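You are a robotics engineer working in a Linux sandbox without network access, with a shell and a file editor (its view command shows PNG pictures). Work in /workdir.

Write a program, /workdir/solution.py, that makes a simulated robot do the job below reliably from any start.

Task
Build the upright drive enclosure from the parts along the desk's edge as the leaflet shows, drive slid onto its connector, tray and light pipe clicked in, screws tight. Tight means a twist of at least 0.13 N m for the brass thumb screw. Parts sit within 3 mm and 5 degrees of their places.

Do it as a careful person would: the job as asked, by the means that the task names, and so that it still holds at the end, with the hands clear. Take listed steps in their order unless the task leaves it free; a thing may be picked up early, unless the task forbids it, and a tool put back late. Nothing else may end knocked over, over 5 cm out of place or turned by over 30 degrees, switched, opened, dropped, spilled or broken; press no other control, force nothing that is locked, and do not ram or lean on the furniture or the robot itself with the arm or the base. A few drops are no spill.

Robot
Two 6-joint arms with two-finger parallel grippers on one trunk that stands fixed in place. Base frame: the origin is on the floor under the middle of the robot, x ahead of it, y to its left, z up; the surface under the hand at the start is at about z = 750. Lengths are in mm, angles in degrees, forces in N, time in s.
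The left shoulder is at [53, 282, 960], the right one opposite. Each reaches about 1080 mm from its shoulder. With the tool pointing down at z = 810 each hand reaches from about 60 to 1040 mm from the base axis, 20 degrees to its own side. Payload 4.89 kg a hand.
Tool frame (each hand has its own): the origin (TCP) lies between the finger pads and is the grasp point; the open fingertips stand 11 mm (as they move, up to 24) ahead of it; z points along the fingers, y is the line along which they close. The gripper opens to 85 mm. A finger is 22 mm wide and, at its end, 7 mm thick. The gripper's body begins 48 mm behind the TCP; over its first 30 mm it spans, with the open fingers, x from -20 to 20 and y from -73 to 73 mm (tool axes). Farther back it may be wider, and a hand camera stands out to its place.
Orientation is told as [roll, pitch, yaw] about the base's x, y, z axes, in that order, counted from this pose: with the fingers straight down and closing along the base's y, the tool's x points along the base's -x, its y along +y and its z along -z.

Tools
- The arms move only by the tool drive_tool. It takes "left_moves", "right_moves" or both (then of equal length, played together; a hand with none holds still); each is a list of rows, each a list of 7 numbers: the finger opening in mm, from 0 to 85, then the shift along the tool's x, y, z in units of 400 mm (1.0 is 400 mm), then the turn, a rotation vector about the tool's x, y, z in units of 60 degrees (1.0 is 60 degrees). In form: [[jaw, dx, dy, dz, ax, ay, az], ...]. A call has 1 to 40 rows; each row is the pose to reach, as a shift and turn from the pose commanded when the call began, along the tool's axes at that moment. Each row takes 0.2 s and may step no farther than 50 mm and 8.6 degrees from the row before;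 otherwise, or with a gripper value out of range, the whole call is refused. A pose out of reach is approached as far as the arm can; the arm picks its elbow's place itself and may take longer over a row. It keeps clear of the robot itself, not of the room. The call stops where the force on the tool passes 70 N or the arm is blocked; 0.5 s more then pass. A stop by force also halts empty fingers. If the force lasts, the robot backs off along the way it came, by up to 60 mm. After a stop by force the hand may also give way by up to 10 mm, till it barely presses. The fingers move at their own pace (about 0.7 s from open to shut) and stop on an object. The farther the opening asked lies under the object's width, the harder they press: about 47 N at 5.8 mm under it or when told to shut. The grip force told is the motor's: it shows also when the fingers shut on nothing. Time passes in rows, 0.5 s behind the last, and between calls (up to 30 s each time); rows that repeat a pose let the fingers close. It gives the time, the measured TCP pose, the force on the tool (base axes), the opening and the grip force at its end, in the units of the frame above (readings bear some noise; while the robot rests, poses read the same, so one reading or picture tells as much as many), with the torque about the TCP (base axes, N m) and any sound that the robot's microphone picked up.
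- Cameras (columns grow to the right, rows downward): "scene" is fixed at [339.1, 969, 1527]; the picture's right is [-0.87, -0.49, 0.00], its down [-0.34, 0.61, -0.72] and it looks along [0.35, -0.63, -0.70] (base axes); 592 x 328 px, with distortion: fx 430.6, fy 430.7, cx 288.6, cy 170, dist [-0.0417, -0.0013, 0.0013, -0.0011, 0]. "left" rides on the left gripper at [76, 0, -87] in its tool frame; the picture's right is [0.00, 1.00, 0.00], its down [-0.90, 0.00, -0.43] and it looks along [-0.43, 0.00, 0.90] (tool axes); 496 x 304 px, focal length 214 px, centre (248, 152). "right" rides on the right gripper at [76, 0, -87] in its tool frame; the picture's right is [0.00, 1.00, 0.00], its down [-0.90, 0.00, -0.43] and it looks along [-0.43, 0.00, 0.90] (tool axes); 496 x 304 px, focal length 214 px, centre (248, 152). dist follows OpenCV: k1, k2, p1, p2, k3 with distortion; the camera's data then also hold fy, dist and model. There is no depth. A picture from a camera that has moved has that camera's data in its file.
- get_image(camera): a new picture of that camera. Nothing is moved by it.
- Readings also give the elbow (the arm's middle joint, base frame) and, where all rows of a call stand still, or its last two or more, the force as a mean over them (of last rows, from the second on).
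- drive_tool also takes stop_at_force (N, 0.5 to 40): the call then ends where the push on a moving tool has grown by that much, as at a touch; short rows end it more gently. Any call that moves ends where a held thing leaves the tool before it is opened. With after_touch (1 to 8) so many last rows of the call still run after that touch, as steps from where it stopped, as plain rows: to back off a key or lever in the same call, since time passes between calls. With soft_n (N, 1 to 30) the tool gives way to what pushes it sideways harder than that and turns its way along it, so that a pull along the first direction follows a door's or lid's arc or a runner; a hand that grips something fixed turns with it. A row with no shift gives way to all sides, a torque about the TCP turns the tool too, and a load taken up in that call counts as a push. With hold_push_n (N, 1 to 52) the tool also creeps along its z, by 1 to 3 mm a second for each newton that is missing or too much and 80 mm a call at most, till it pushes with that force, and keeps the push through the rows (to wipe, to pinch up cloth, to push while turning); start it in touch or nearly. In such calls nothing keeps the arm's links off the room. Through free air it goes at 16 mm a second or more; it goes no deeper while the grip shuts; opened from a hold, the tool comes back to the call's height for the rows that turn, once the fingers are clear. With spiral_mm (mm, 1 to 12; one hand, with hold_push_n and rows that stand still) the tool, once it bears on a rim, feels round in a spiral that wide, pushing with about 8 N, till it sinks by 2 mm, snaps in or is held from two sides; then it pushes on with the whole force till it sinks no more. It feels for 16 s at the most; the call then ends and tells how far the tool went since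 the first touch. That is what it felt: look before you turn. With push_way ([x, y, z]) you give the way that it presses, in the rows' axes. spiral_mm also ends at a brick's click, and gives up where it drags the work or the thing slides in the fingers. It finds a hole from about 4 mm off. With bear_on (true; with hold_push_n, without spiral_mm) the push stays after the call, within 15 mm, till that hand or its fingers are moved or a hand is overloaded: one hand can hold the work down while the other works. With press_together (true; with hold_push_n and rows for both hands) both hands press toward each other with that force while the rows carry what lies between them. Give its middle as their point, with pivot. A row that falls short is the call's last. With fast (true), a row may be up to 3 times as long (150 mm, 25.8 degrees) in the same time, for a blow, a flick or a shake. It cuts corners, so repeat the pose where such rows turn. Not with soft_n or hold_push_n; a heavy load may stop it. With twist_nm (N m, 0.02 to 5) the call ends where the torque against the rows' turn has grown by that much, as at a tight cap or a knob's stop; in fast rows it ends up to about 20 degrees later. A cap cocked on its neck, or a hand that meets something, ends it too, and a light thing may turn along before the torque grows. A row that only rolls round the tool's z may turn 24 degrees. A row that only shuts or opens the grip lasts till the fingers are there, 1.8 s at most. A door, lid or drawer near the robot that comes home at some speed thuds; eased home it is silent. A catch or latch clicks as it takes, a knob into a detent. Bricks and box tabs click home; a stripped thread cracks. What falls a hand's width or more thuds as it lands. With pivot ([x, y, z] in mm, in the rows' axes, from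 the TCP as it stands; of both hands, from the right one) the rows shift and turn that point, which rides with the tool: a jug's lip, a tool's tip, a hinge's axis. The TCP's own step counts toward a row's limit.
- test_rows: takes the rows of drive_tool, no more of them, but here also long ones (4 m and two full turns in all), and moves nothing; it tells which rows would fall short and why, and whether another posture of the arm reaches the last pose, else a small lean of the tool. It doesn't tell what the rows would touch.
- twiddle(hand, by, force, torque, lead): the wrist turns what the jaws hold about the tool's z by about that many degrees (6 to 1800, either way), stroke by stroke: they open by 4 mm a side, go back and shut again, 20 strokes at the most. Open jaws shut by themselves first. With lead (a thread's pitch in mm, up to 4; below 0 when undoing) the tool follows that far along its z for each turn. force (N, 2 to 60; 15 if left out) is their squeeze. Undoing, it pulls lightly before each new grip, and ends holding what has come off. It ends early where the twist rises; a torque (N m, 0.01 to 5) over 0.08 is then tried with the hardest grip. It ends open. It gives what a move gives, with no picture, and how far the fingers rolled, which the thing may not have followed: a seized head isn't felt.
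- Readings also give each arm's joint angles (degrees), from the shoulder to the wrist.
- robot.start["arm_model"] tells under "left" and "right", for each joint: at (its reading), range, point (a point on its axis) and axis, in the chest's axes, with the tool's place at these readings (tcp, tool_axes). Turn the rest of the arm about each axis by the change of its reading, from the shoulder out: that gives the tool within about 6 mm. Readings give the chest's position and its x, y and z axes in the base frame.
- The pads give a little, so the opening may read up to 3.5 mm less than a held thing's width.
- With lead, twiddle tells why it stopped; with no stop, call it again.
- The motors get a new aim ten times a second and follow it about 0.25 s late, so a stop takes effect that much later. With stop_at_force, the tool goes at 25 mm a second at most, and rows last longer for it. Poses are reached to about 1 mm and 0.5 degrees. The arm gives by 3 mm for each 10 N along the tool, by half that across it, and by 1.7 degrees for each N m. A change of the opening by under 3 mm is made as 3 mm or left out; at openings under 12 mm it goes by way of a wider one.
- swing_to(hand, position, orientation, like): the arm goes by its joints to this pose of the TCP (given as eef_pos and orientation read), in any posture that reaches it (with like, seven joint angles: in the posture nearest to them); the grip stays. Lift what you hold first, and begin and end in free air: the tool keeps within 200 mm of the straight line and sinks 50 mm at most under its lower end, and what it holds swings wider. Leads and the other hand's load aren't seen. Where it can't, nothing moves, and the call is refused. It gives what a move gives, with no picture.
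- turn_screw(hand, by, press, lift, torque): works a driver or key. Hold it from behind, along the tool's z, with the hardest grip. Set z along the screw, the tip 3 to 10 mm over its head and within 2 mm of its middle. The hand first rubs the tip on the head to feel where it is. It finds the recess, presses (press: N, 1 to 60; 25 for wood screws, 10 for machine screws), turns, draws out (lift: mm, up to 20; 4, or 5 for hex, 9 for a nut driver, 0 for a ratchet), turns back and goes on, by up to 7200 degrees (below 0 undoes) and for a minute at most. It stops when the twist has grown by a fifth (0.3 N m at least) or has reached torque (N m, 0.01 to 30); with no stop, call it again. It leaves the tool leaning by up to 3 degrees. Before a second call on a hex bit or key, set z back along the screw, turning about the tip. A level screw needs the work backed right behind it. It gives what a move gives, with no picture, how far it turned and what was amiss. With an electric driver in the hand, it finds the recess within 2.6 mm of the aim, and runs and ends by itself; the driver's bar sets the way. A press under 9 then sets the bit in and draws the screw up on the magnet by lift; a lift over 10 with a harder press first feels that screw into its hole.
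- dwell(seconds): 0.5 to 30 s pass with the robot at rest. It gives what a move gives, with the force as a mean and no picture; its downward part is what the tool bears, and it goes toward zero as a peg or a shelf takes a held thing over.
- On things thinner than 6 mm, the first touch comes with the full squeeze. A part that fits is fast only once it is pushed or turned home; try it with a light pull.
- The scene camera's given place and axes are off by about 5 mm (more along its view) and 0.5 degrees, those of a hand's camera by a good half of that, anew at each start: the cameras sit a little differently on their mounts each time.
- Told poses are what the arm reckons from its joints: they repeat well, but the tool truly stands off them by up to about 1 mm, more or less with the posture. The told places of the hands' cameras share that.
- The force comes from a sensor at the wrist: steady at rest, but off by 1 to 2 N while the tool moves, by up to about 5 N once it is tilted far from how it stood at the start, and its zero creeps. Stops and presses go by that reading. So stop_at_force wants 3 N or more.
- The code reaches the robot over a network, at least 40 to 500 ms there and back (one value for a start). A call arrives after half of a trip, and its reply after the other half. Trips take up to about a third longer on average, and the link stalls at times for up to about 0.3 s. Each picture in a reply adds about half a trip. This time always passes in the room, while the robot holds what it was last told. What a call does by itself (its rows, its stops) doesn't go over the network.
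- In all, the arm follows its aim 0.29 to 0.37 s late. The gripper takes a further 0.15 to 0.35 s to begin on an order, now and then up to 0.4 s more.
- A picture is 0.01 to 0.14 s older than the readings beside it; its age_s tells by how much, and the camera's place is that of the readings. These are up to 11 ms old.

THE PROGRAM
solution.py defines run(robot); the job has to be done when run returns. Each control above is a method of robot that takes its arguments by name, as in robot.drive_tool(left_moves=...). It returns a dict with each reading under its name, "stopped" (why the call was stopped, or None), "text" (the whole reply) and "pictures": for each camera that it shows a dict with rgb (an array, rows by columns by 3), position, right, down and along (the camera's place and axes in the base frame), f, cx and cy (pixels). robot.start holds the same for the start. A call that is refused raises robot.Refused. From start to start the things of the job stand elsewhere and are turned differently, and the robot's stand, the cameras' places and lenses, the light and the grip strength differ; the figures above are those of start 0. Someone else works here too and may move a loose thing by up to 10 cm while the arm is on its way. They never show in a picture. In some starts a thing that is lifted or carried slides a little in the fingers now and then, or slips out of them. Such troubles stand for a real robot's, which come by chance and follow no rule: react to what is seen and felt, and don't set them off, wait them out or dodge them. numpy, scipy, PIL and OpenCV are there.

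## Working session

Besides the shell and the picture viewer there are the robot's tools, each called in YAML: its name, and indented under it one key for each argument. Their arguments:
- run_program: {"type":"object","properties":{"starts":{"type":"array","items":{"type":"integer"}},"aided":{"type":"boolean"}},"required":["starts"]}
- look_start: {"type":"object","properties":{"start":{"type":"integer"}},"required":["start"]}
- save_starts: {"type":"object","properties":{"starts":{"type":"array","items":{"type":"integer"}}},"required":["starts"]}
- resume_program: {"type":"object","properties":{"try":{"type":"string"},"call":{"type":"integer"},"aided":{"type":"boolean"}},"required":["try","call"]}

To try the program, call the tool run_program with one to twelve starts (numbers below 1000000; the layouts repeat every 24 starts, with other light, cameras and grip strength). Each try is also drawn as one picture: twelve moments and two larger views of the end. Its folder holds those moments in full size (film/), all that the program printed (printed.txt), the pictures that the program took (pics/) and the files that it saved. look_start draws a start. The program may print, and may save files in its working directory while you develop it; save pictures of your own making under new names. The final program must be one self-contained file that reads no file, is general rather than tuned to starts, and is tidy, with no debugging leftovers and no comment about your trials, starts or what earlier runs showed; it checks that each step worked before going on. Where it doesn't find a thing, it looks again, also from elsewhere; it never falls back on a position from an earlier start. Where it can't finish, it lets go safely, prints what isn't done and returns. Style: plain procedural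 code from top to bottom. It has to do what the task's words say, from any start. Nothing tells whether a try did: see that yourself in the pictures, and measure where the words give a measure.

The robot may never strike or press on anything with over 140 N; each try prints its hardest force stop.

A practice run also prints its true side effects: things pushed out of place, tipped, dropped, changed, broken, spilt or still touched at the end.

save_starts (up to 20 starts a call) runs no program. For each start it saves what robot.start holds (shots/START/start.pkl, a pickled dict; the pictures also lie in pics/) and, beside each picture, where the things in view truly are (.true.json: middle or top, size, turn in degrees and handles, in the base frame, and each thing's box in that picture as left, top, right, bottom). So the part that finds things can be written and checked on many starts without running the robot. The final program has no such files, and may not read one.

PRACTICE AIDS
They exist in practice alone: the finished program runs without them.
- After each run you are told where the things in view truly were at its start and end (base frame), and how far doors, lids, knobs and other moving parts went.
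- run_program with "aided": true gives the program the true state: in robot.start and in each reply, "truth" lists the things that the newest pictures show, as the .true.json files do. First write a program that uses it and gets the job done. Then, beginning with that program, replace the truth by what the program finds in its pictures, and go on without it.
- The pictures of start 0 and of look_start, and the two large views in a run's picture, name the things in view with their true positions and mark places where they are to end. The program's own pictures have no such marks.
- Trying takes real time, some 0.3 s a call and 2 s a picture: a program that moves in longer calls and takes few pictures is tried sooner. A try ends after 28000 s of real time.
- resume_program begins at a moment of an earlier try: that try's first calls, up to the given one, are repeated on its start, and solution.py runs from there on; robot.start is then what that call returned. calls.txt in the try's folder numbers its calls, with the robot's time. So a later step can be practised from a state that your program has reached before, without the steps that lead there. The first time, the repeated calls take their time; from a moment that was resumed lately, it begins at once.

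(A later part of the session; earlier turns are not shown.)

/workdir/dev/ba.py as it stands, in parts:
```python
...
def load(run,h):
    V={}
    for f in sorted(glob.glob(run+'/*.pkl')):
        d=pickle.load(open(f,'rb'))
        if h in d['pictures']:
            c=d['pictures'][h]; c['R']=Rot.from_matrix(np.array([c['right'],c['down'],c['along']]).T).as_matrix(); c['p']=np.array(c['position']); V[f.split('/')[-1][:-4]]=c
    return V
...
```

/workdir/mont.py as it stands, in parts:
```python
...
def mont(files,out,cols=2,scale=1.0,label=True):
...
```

View /workdir/v/a.png

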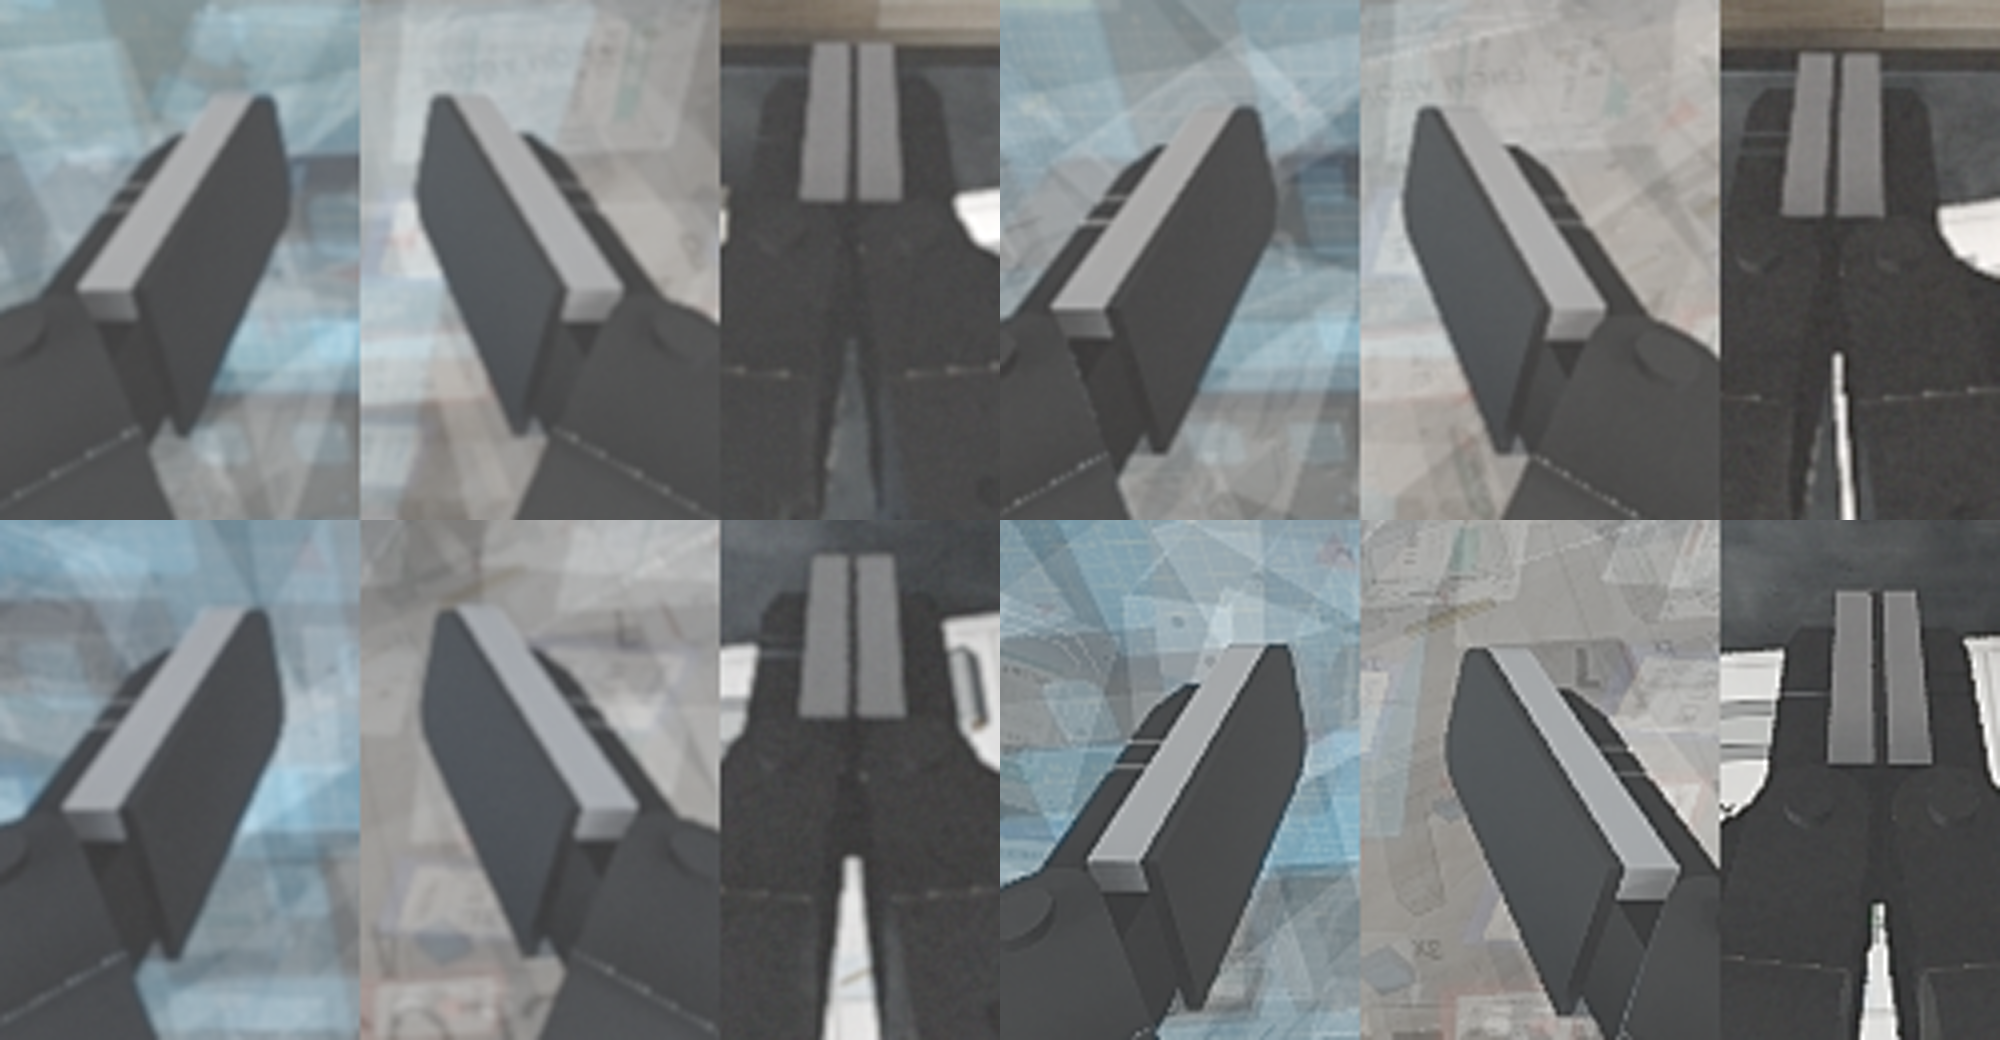

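```bash
cd /workdir && ls && cat dev/kin0.py && cat dev/t5.py
```

```text
dev
mont.py
pics
runs
shots
show.py
solution.py
start0
tab.py
v
import numpy as np, cv2, pickle
from scipy.spatial.transform import Rotation
np.set_printoptions(precision=2, suppress=True, linewidth=200)
def shift(x=0, y=0, z=0):
    T = np.eye(4); T[:3, 3] = x, y, z; return T
def turn(x=0, y=0, z=0):
    T = np.eye(4); T[:3, :3] = cv2.Rodrigues(np.radians([x, y, z]))[0]; return T
def rotvec(T): return Rotation.from_matrix(T[:3, :3]).as_rotvec(degrees=True)
inv = np.linalg.inv
DOWN = turn(y=180)
SIDE = {'left': 1, 'right': -1}
S = {}
def fk(h, q):
    M = np.diag([1, SIDE[h], 1, 1.])
    T = shift(60, 420, 960) @ turn(z=-q[0]) @ turn(y=q[1]) @ shift(z=425) @ turn(y=q[2]) @ shift(z=392) @ turn(y=-q[3]) @ shift(100, -134) @ turn(x=q[4] - 90) @ turn(z=q[5]) @ DOWN @ shift(z=242)
    return M @ T @ M
def ik(h, T):
    M = np.diag([1, SIDE[h], 1, 1.]); T = M @ T @ M
    x, y, z = T[:3, 3] - 242 * T[:3, 2] - (60, 420, 960)
    out = np.sqrt(x * x + y * y - 134 ** 2)
    q0 = np.degrees(np.arctan2(-134, out) - np.arctan2(y, x))
    ph, ps, q5 = Rotation.from_matrix((turn(z=q0) @ T @ DOWN)[:3, :3]).as_euler('YXZ', degrees=True)
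    a, b = out - 100 * np.cos(np.radians(ph)), z + 100 * np.sin(np.radians(ph))
    c = (a * a + b * b - 425 ** 2 - 392 ** 2) / (2 * 425 * 392)
    if abs(c) > 0.995: return None
    q2 = np.arccos(c); q1 = np.arctan2(a, b) - np.arctan2(392 * np.sin(q2), 425 + 392 * c)
    q1, q2 = np.degrees([q1, q2])
    return np.array([q0, q1, q2, q1 + q2 - ph, ps + 90, q5])
def init(robot):
    S.update(robot=robot, last=robot.start, jaw={h: 85 if robot.start[h + '_finger_force'] < 5 else 0 for h in SIDE})
def tool(h):
    r = S['last']; a, b, c = r[h + '_orientation']
    return shift(*r[h + '_eef_pos']) @ turn(z=c) @ turn(y=b) @ turn(x=a) @ DOWN
def play(h, poses, jaw=None, **kw):
    if jaw is not None: S['jaw'][h] = jaw
    for i in range(0, len(poses), 40):
        B = inv(tool(h))
        rows = [[float(v) for v in (S['jaw'][h], *((B @ T)[:3, 3] / 400), *(rotvec(B @ T) / 60))] for T in poses[i:i + 40]]
        r = S['last'] = S['robot'].drive_tool(**{h + '_moves': rows}, **kw)
        if r['stopped']: print('STOP', r['stopped']); break
    return r
def line(h, T, jaw=None, step=30, hold=0, **kw):
    A = tool(h); D = inv(A) @ T; w = rotvec(D)
    n = int(max(1, np.ceil(np.linalg.norm(D[:3, 3]) / step), np.ceil(np.linalg.norm(w) / 7)))
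    return play(h, [A @ shift(*D[:3, 3] * k / n) @ turn(*w * k / n) for k in range(1, n + 1)] + [T] * hold, jaw, **kw)
def swing(h, T, jaw=None):
    a, b = ik(h, tool(h)), ik(h, T)
    if b is None: print('unreachable', T[:3, 3]); return
    n = int(np.ceil(np.abs(b - a) @ [1 / 2.5, 1 / 3, 1 / 4, 1 / 6, 1 / 7, 1 / 7])) + 1
    return play(h, [fk(h, a + (b - a) * k / n) for k in range(1, n + 1)], jaw)
def grip(h, w): return line(h, tool(h), jaw=w, hold=2)
def go(h, T, z=960, jaw=None):
    A = tool(h)
    if A[2, 3] < z - 2: line(h, shift(z=z - A[2, 3]) @ A)
    swing(h, shift(z=max(0, z - T[2, 3])) @ T, jaw)
    return line(h, T)
CAM = shift(76, 0, -87) @ turn(y=-25.5) @ turn(z=90)
def aim(p, az, el, dist):
    return shift(*p) @ turn(z=az) @ turn(y=el - 90) @ DOWN @ turn(z=90) @ shift(z=-dist) @ inv(CAM)
def snap(h, name):
    r = S['robot'].get_image(camera=h); r['last'] = {k: v for k, v in S['last'].items() if k != 'pictures'}
    pickle.dump(r, open(name + '.pkl', 'wb')); return r
def view(h, name, p, az, el, dist, z=940):
    go(h, aim(p, az, el, dist), z); return snap(h, name)
def tell(tag, h):
    r = S['last']
    extra = [l for l in r['text'].split('\n') if not l.startswith(('left_', 'right_', 'chest', 't:')) and 'joints allow' not in l]
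    print(tag, r['t'], r[h + '_eef_pos'], r[h + '_orientation'], 'F', r[h + '_force'], r[h + '_torque'], 'w', r[h + '_gripper_width'], r[h + '_finger_force'], *extra)
def at(x, y, z, yaw=0, tilt=0): return shift(x, y, z) @ turn(z=yaw) @ turn(y=-tilt) @ DOWN
SURVEY = {'right': [(700, -500, 0, 0), (700, -260, 0, 0), (700, -20, 0, 0), (830, -60, 0, 10), (860, -300, 0, 5), (860, -540, 0, 5), (850, -400, -150, 0), (830, -150, -120, 0)],
          'left': [(680, 400, 0, 0), (700, 180, 0, 0), (830, 120, 0, 5), (870, 360, 0, 0), (870, 330, 150, 0), (820, 110, 120, 0), (740, 60, 90, 0)]}
def run(robot):
    init(robot)
    for h in SIDE:
        go(h, at(480, 480 * SIDE[h], 1080), 1080)
    for h in SIDE:
        for i, (x, y, yaw, tilt) in enumerate(SURVEY[h]):
            swing(h, at(x, y, 1060, yaw, tilt)); snap(h, f'{h}{i}')
        swing(h, at(480, 480 * SIDE[h], 1080), jaw=0); snap(h, f'{h}_shut')
```

```bash
cd /workdir && cat dev/ba.py dev/ortho.py show.py mont.py tab.py; ls dev v | head -100
```

```text
import pickle,glob,sys,numpy as np,cv2,itertools
sys.path.insert(0,'dev')
from base import *
from scipy.optimize import least_squares
np.set_printoptions(precision=3,suppress=True,linewidth=200)
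def load(run,h):
    V={}
    for f in sorted(glob.glob(run+'/*.pkl')):
        d=pickle.load(open(f,'rb'))
        if h in d['pictures']:
            c=d['pictures'][h]; c['R']=Rot.from_matrix(np.array([c['right'],c['down'],c['along']]).T).as_matrix(); c['p']=np.array(c['position']); V[f.split('/')[-1][:-4]]=c
    return V
def calib(V,free_k=False):
    sift=cv2.SIFT_create(contrastThreshold=0.02,enable_precise_upscale=True)
    for c in V.values():
        g=cv2.cvtColor(c['rgb'],cv2.COLOR_RGB2GRAY)
        m=np.full(g.shape,255,np.uint8); m[180:,:185]=0; m[180:,311:]=0; m[280:]=0
        k,d=sift.detectAndCompute(g,m); c['k']=np.array([q.pt for q in k]); c['d']=d
    M=[]
    for a,b in itertools.combinations(V.values(),2):
        if np.linalg.norm(a['p']-b['p'])<30: continue
        for m,n in cv2.BFMatcher().knnMatch(a['d'],b['d'],k=2):
            if m.distance<0.75*n.distance: M.append((a['k'][m.queryIdx],b['k'][m.trainIdx],a['R'],b['R'],a['p'],b['p']))
    ka,kb,Ra,Rb,pa,pb=[np.array(x) for x in zip(*M)]
    def res(x):
        D=rotv(x[3:6]); f=213.6+(x[6] if free_k else 0); c=np.array([247.5,151.5])+(x[7:9] if free_k else 0)
        def ray(k,R):
            u=(k-c)/f
            if free_k: u=u*(1+x[9]*(u**2).sum(1)[:,None])
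            return np.einsum('nij,nj->ni',R@D,np.c_[u,np.ones(len(k))])
        ra=ray(ka,Ra); rb=ray(kb,Rb); t=pb+Rb@x[:3]-pa-Ra@x[:3]
        la=np.einsum('nji,nj->ni',Ra@D,np.cross(t,rb)); lb=np.einsum('nji,nj->ni',Rb@D,np.cross(t,ra))
        return f*(np.cross(t,ra)*rb).sum(1)/np.sqrt((la[:,:2]**2).sum(1)+(lb[:,:2]**2).sum(1))
    x=np.zeros(10 if free_k else 6)
    print(len(M),'init inl',(abs(res(x))<0.5).sum())
    for s in (3,1,0.3): o=least_squares(res,x,loss='cauchy',f_scale=s); x=o.x
    r=res(x); print(x,(abs(r)<0.5).sum(),np.median(abs(r[abs(r)<1.5])), 'sd',0.3*np.sqrt(np.diag(np.linalg.inv(o.jac.T@o.jac))))
    return x
if __name__=='__main__':
    V=load(sys.argv[1],sys.argv[2]); calib(V); calib(V,True)
import sys; sys.path.insert(0,'dev'); sys.path.insert(0,'.')
import ba, numpy as np, cv2, pickle, os
from kin0 import shift,turn,inv
from mont import mont
def views(run,h,skip=()):
    V=ba.load(run,h)
    f=f'v/cal_{run.split("/")[-1]}_{h}.npy'
    if not os.path.exists(f): np.save(f,ba.calib({k:v for k,v in V.items() if k not in skip}))
    x=np.load(f)
    for c in V.values():
        T=np.eye(4); T[:3,:3]=c['R']; T[:3,3]=c['p']; c['T']=T@shift(*x[:3])@turn(*x[3:6])
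    return V
def ortho(c,P,u,v,K=8,gain=1.5,grid=10):
    """plane z=0 of frame P, u,v ranges"""
    A=np.array([[1/K,0,u[0]],[0,-1/K,v[1]],[0,0,0],[0,0,1]])
    H=np.array([[213.6,0,247.5,0],[0,213.6,151.5,0],[0,0,1,0]])@inv(c['T'])@P@A
    im=cv2.warpPerspective(c['rgb'][:,:,::-1].copy(),H,(int((u[1]-u[0])*K),int((v[1]-v[0])*K)),flags=cv2.WARP_INVERSE_MAP|cv2.INTER_CUBIC)
    im=np.clip(im*float(gain),0,255).astype(np.uint8)
    for a in range(int(np.ceil(u[0]/grid))*grid,u[1],grid):
        cv2.putText(im,str(a),(int((a-u[0])*K)-8,10),0,0.35,(0,255,255),1)
        for b in range(int(np.ceil(v[0]/grid))*grid,v[1],grid):
            cv2.drawMarker(im,(int((a-u[0])*K),int((v[1]-b)*K)),(0,255,255),0,4)
            cv2.putText(im,str(b),(0,int((v[1]-b)*K)+4),0,0.35,(0,255,255),1)
    return im
import pickle,cv2,numpy as np,sys
from mont import mont
def L(run,n):
    p=list(pickle.load(open(f'{run}/{n}.pkl','rb'))['pictures'].values())[0]
    im=p['rgb'][::-1,::-1,::-1].copy()
    cv2.putText(im,n,(3,12),0,0.4,(0,255,255),1)
    return im
if __name__=='__main__':
    import glob
    run=glob.glob(f'runs/{sys.argv[2]}_*')[0]
    mont([L(run,n) for n in sys.argv[5:]],sys.argv[1],int(sys.argv[3]),float(sys.argv[4]))
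import sys,cv2,numpy as np
def mont(files,out,cols=2,scale=1.0,label=True):
    ims=[]
    for f in files:
        im=cv2.imread(f) if isinstance(f,str) else f
        im=cv2.resize(im,None,fx=scale,fy=scale,interpolation=cv2.INTER_CUBIC)
        if label and isinstance(f,str): cv2.putText(im,'/'.join(f.split('/')[-3:]),(3,12),0,0.4,(0,255,255),1)
        ims.append(im)
    h=max(i.shape[0] for i in ims); w=max(i.shape[1] for i in ims)
    rows=(len(ims)+cols-1)//cols
    M=np.zeros((rows*h,cols*w,3),np.uint8)
    for k,i in enumerate(ims): M[k//cols*h:k//cols*h+i.shape[0],k%cols*w:k%cols*w+i.shape[1]]=i
    cv2.imwrite(out,M)
if __name__=='__main__':
    mont(sys.argv[4:],sys.argv[1],int(sys.argv[2]),float(sys.argv[3]))
import json,collections,pickle
T=collections.defaultdict(list)
for s in range(24):
    seen={}
    for c in ('scene','left','right'):
        for t in json.load(open(f'shots/{s}/pics/000_{c}.true.json'))['things']:
            seen[(t['name'],tuple(t['centre']))]=t
    for t in seen.values(): T[t['name']].append((s,t))
for n,l in T.items():
    print(n)
    for s,t in l: print('  ',s,[int(x) for x in t['centre']],[int(x) for x in t['size']],t['yaw'],t['tilt'],{k:v for k,v in t.items() if k not in('name','centre','size','yaw','tilt','box','foot_top_z')} or '')
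dev:
ba.py
base.py
kin0.py
ortho.py
sr.py
t1.py
t2.py
t3.py
t4.py
t5.py

v:
a.png
b.png
c.png
cal_007_start19_right.npy
```

```bash
cd /workdir && ls runs/005_start0 runs/006_start7 runs/007_start19 runs/008_start19 runs/011_start3; python3 show.py v/a.png 011 3 1.0 left0 left1 left2 left3 left4 left5 left6 right0 right1 right2 right3 right4 right5 right6 right7
```

```text
runs/005_start0:
all.pkl
calls.txt
film
film.png
p00.pkl
p01.pkl
p02.pkl
p03.pkl
p10.pkl
p11.pkl
p12.pkl
p13.pkl
p20.pkl
p21.pkl
p22.pkl
p23.pkl
pics
printed.txt
solution.py

runs/006_start7:
bw_f.pkl
bw_l.pkl
bw_r.pkl
bw_r2.pkl
bw_top.pkl
calls.txt
drive_e.pkl
drive_f.pkl
drive_top.pkl
film
film.png
pics
pipe_s.pkl
pipe_top.pkl
printed.txt
rail_e.pkl
rail_s.pkl
rail_top.pkl
screw_s.pkl
sleeve_top.pkl
solution.py
stand_s.pkl
stand_top.pkl
tray_e.pkl
tray_f.pkl
tray_l.pkl
tray_r.pkl
tray_top.pkl
tray_top2.pkl
tray_top3.pkl
tray_top4.pkl

runs/007_start19:
calls.txt
film
film.png
pics
printed.txt
solution.py
stand_top.pkl
tray_b.pkl
tray_fl.pkl
tray_fr.pkl
tray_l.pkl
tray_r.pkl
tray_top.pkl
tray_top2.pkl

runs/008_start19:
board_1.pkl
board_2.pkl
calls.txt
closed.pkl
drive_held.pkl
drive_o.pkl
film
film.png
gripper_o.pkl
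pics
pipe_2.pkl
pipe_top.pkl
printed.txt
rail_held.pkl
rail_o.pkl
screw_1.pkl
screw_2.pkl
solution.py
wedge_held.pkl
wedge_o.pkl

runs/011_start3:
calls.txt
film
film.png
left0.pkl
left1.pkl
left2.pkl
left3.pkl
left4.pkl
left5.pkl
left6.pkl
left_shut.pkl
pics
printed.txt
right0.pkl
right1.pkl
right2.pkl
right3.pkl
right4.pkl
right5.pkl
right6.pkl
right7.pkl
right_shut.pkl
solution.py
```

View /workdir/v/a.png

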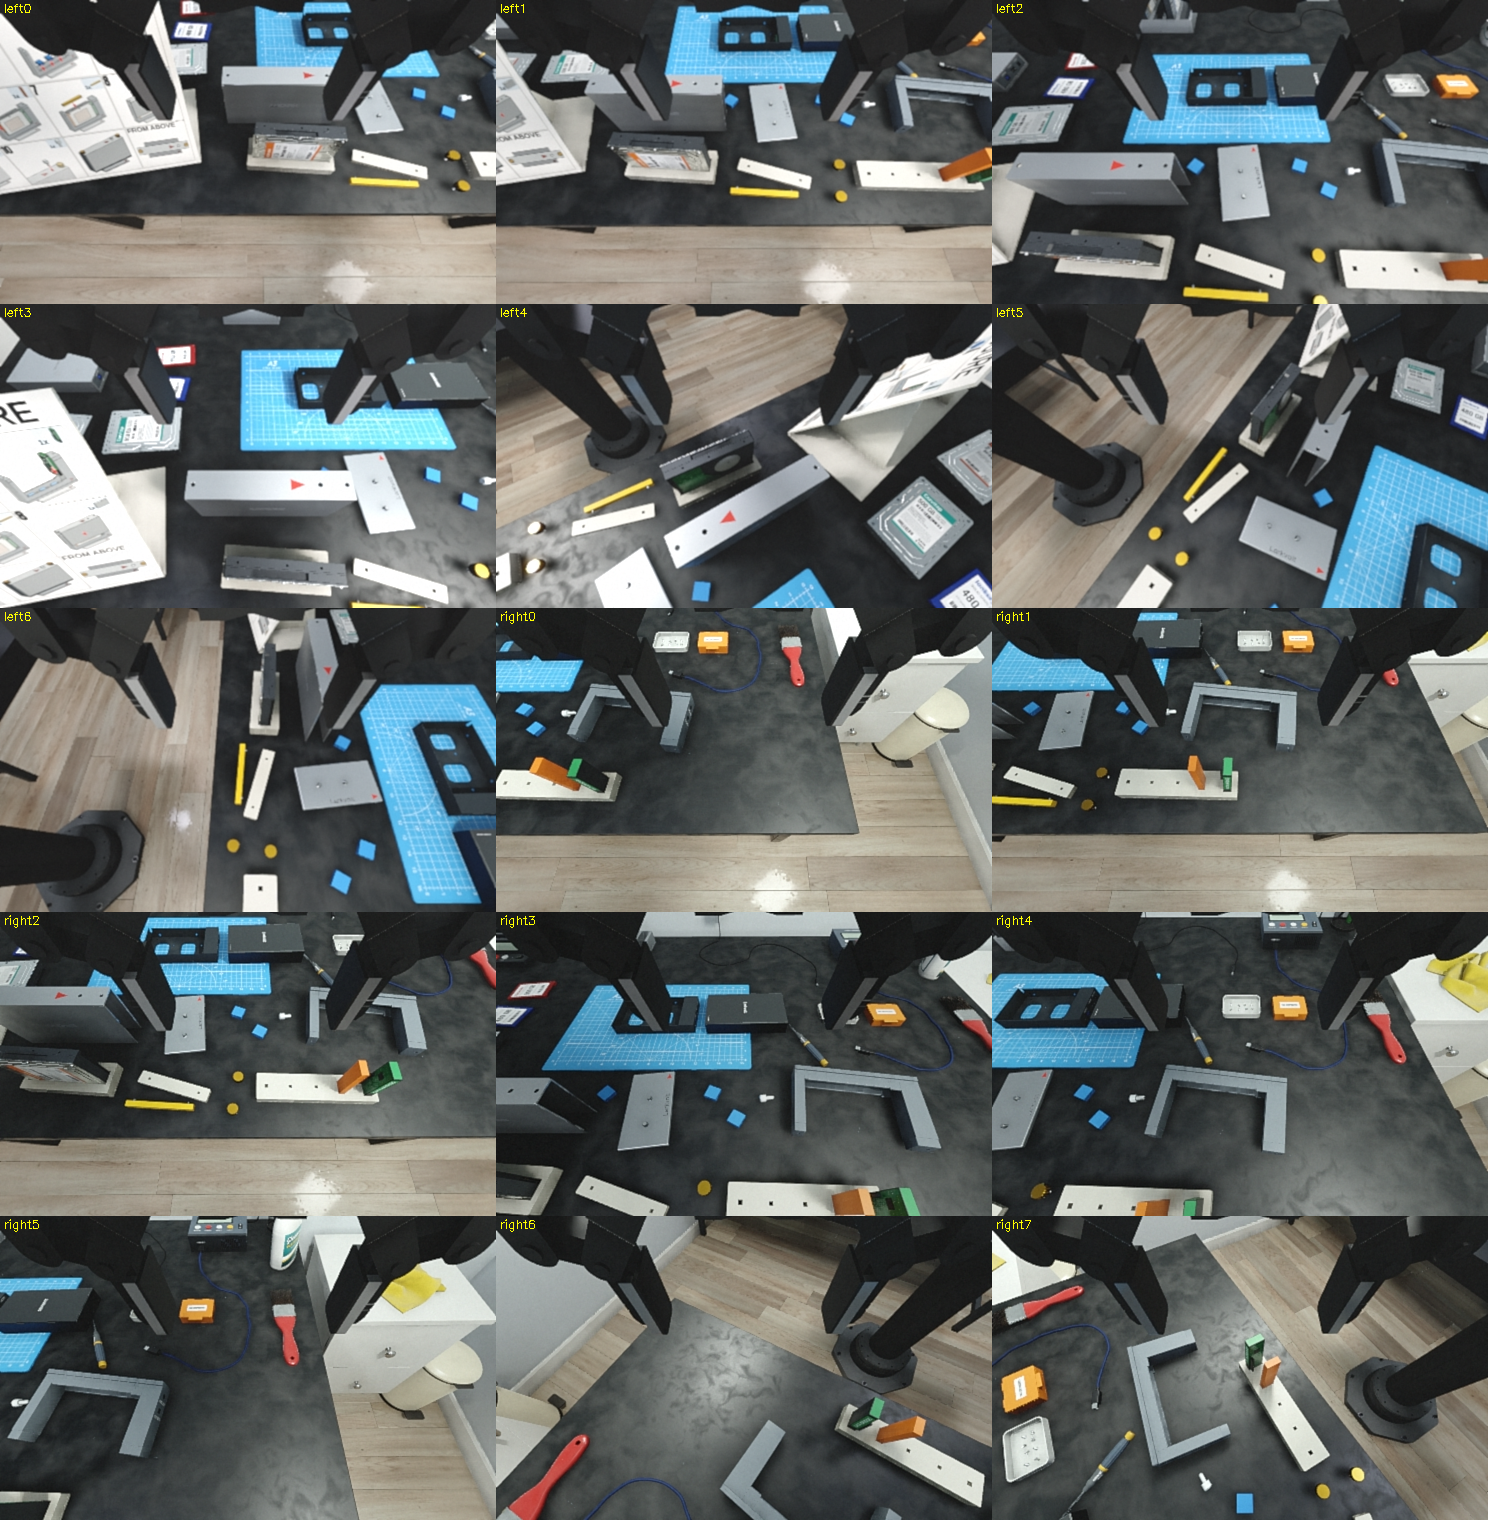

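```bash
cd /workdir && cat > dev/truth.py <<'E'
import pickle,glob,numpy as np
def rundir(s): return f'/workdir/runs/{"011" if s<12 else "012"}_start{s}'
def truth(s):
    seen={}
    for f in sorted(glob.glob(rundir(s)+'/*.pkl')):
        d=pickle.load(open(f,'rb'))
        T=d['truth']
        for t in (T if isinstance(T,list) else sum([v['things'] if isinstance(v,dict) else v for v in T.values()],[])):
            seen[(t['name'],tuple(np.round(np.array(t['centre'])/3)))]=t
    return list(seen.values())
E
python3 -c "
import pickle,sys
d=pickle.load(open('runs/012_start19/right2.pkl','rb'))
print(d['truth'])
print({k:v for k,v in d['pictures']['right'].items() if k!='rgb'})
"
```

```text
[{'name': 'enclosure stand', 'centre': [845.0, -56.0, 758.0], 'size': [150.0, 84.0, 17.0], 'yaw': 88.0, 'tilt': 0, 'foot_top_z': [750.0, 767.0]}, {'name': 'damper pad', 'centre': [763.0, -87.0, 755.0], 'size': [24.0, 24.0, 10.0], 'yaw': 142.0, 'tilt': 0, 'foot_top_z': [750.0, 760.0]}, {'name': 'damper pad', 'centre': [845.0, -324.0, 755.0], 'size': [24.0, 24.0, 10.0], 'yaw': 114.0, 'tilt': 0, 'foot_top_z': [750.0, 760.0]}, {'name': 'damper pad', 'centre': [726.0, -365.0, 755.0], 'size': [24.0, 24.0, 10.0], 'yaw': -175.0, 'tilt': 0, 'foot_top_z': [750.0, 760.0]}, {'name': 'bridge board', 'centre': [662.0, -376.0, 802.0], 'size': [30.0, 96.0, 21.0], 'yaw': 0.0, 'tilt': 87, 'foot_top_z': [754.0, 851.0]}, {'name': 'locking wedge', 'centre': [662.0, -330.0, 806.0], 'size': [11.0, 24.0, 104.0], 'yaw': -90.0, 'tilt': 0, 'foot_top_z': [754.0, 858.0]}, {'name': 'drive rail', 'centre': [639.0, -2.0, 757.0], 'size': [124.0, 12.0, 14.0], 'yaw': -102.0, 'tilt': 0, 'foot_top_z': [750.0, 764.0]}, {'name': 'upright sleeve', 'centre': [796.0, 155.0, 810.0], 'size': [226.0, 40.0, 120.0], 'yaw': 133.0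, 'tilt': 0, 'foot_top_z': [750.0, 870.0]}, {'name': 'upright tray', 'centre': [775.0, -288.0, 813.0], 'size': [226.0, 41.0, 126.0], 'yaw': -90.0, 'tilt': 0, 'foot_top_z': [750.0, 876.0]}, {'name': 'archive drive', 'centre': [649.0, 159.0, 805.0], 'size': [26.0, 102.0, 147.0], 'yaw': -1.0, 'tilt': 90, 'foot_top_z': [754.0, 856.0]}, {'name': 'brass thumb screw', 'centre': [711.0, -244.0, 761.0], 'size': [20.0, 20.0, 23.0], 'yaw': -50.0, 'tilt': 0, 'foot_top_z': [750.0, 773.0]}, {'name': 'brass thumb screw', 'centre': [637.0, -134.0, 761.0], 'size': [20.0, 20.0, 23.0], 'yaw': 6.0, 'tilt': 0, 'foot_top_z': [750.0, 773.0]}, {'name': 'light pipe', 'centre': [595.0, -459.0, 756.0], 'size': [13.0, 13.0, 26.0], 'yaw': 65.0, 'tilt': 90, 'foot_top_z': [750.0, 763.0]}, {'name': 'rail holder', 'centre': [702.0, -60.0, 755.0], 'size': [140.0, 24.0, 10.0], 'yaw': -90.0, 'tilt': 0, 'foot_top_z': [750.0, 760.0]}, {'name': 'archive drive holder', 'centre': [649.0, 159.0, 761.0], 'size': [164.0, 60.0, 22.0], 'yaw': -91.0, 'tilt': 0, 'foot_top_z': [750.0, 772.0]}, {'name': 'enclosure leaflet', 'centre': [750.0, 491.0, 883.0], 'size': [420.0, 193.0, 265.0], 'yaw': -87.0, 'tilt': 0, 'foot_top_z': [750.0, 1015.0]}]
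{'position': array([ 623.9,  -20.2, 1147.2]), 'right': array([0.0021, 1.    , 0.001 ]), 'down': array([ 0.9024, -0.0023,  0.431 ]), 'along': array([ 4.310e-01, -1.000e-04, -9.024e-01]), 'f': 213.6, 'cx': 248.0, 'cy': 152.0, 'age_s': 0.12}
```

```bash
cd /workdir && cat > dev/plan_view.py <<'E'
import sys; sys.path.insert(0,'dev'); sys.path.insert(0,'.')
from truth import *; import cv2,json
from mont import mont
ims=[]
ALL={}
for s in range(24):
    T=truth(s)
    for c in ('scene','left','right'):
        for t in json.load(open(f'shots/{s}/pics/000_{c}.true.json'))['things']:
            if not any(u['name']==t['name'] and np.linalg.norm(np.subtract(u['centre'],t['centre']))<8 for u in T): T.append(t)
    ALL[s]=T
    im=np.zeros((300,650,3),np.uint8)
    P=lambda x,y:(int((650-y)/2),int((1100-x)/2))
    for r in (920,):
        for sy in (420,-420): cv2.circle(im,P(60,sy),r//2,(60,60,60),1)
    for t in T:
        n=t['name']; a,b=t['size'][:2]
        col={'enclosure stand':(200,200,200),'damper pad':(255,120,0),'bridge board':(0,200,0),'locking wedge':(0,128,255),'drive rail':(0,255,255),'upright sleeve':(255,0,255),'upright tray':(255,255,0),'archive drive':(0,0,255),'brass thumb screw':(0,180,220),'light pipe':(255,255,255)}.get(n,(100,120,120))
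        if n=='archive drive': a,b=26,147
        if n=='bridge board': a,b=30,21
        if n=='upright tray' and t['tilt']>45: b=126
        pts=cv2.boxPoints((t['centre'][:2],(a,b),t['yaw']))
        cv2.polylines(im,[np.array([P(*p) for p in pts])],True,col,1)
        if n in('upright tray','upright sleeve','enclosure stand'):
            y=np.radians(t['yaw']); cv2.circle(im,P(t['centre'][0]+a*.4*np.cos(y),t['centre'][1]+a*.4*np.sin(y)),3,col,-1)
    cv2.putText(im,str(s),(5,20),0,0.6,(0,255,255),1); cv2.rectangle(im,(0,0),(649,299),(80,80,80))
    ims.append(im)
pickle.dump(ALL,open('dev/truth.pkl','wb'))
mont(ims,'v/a.png',4,0.72)
import collections
for s in ALL: print(s,len(ALL[s]),{k:v for k,v in collections.Counter(t['name'] for t in ALL[s]).items() if v!=1})
print(set(t['name'] for s in ALL for t in ALL[s]))
E
python3 dev/plan_view.py
```

```text
Traceback (most recent call last):
  File "/workdir/dev/plan_view.py", line 17, in <module>
    n=t['name']; a,b=t['size'][:2]
                     ~^^^^^^^^
KeyError: 'size'
```

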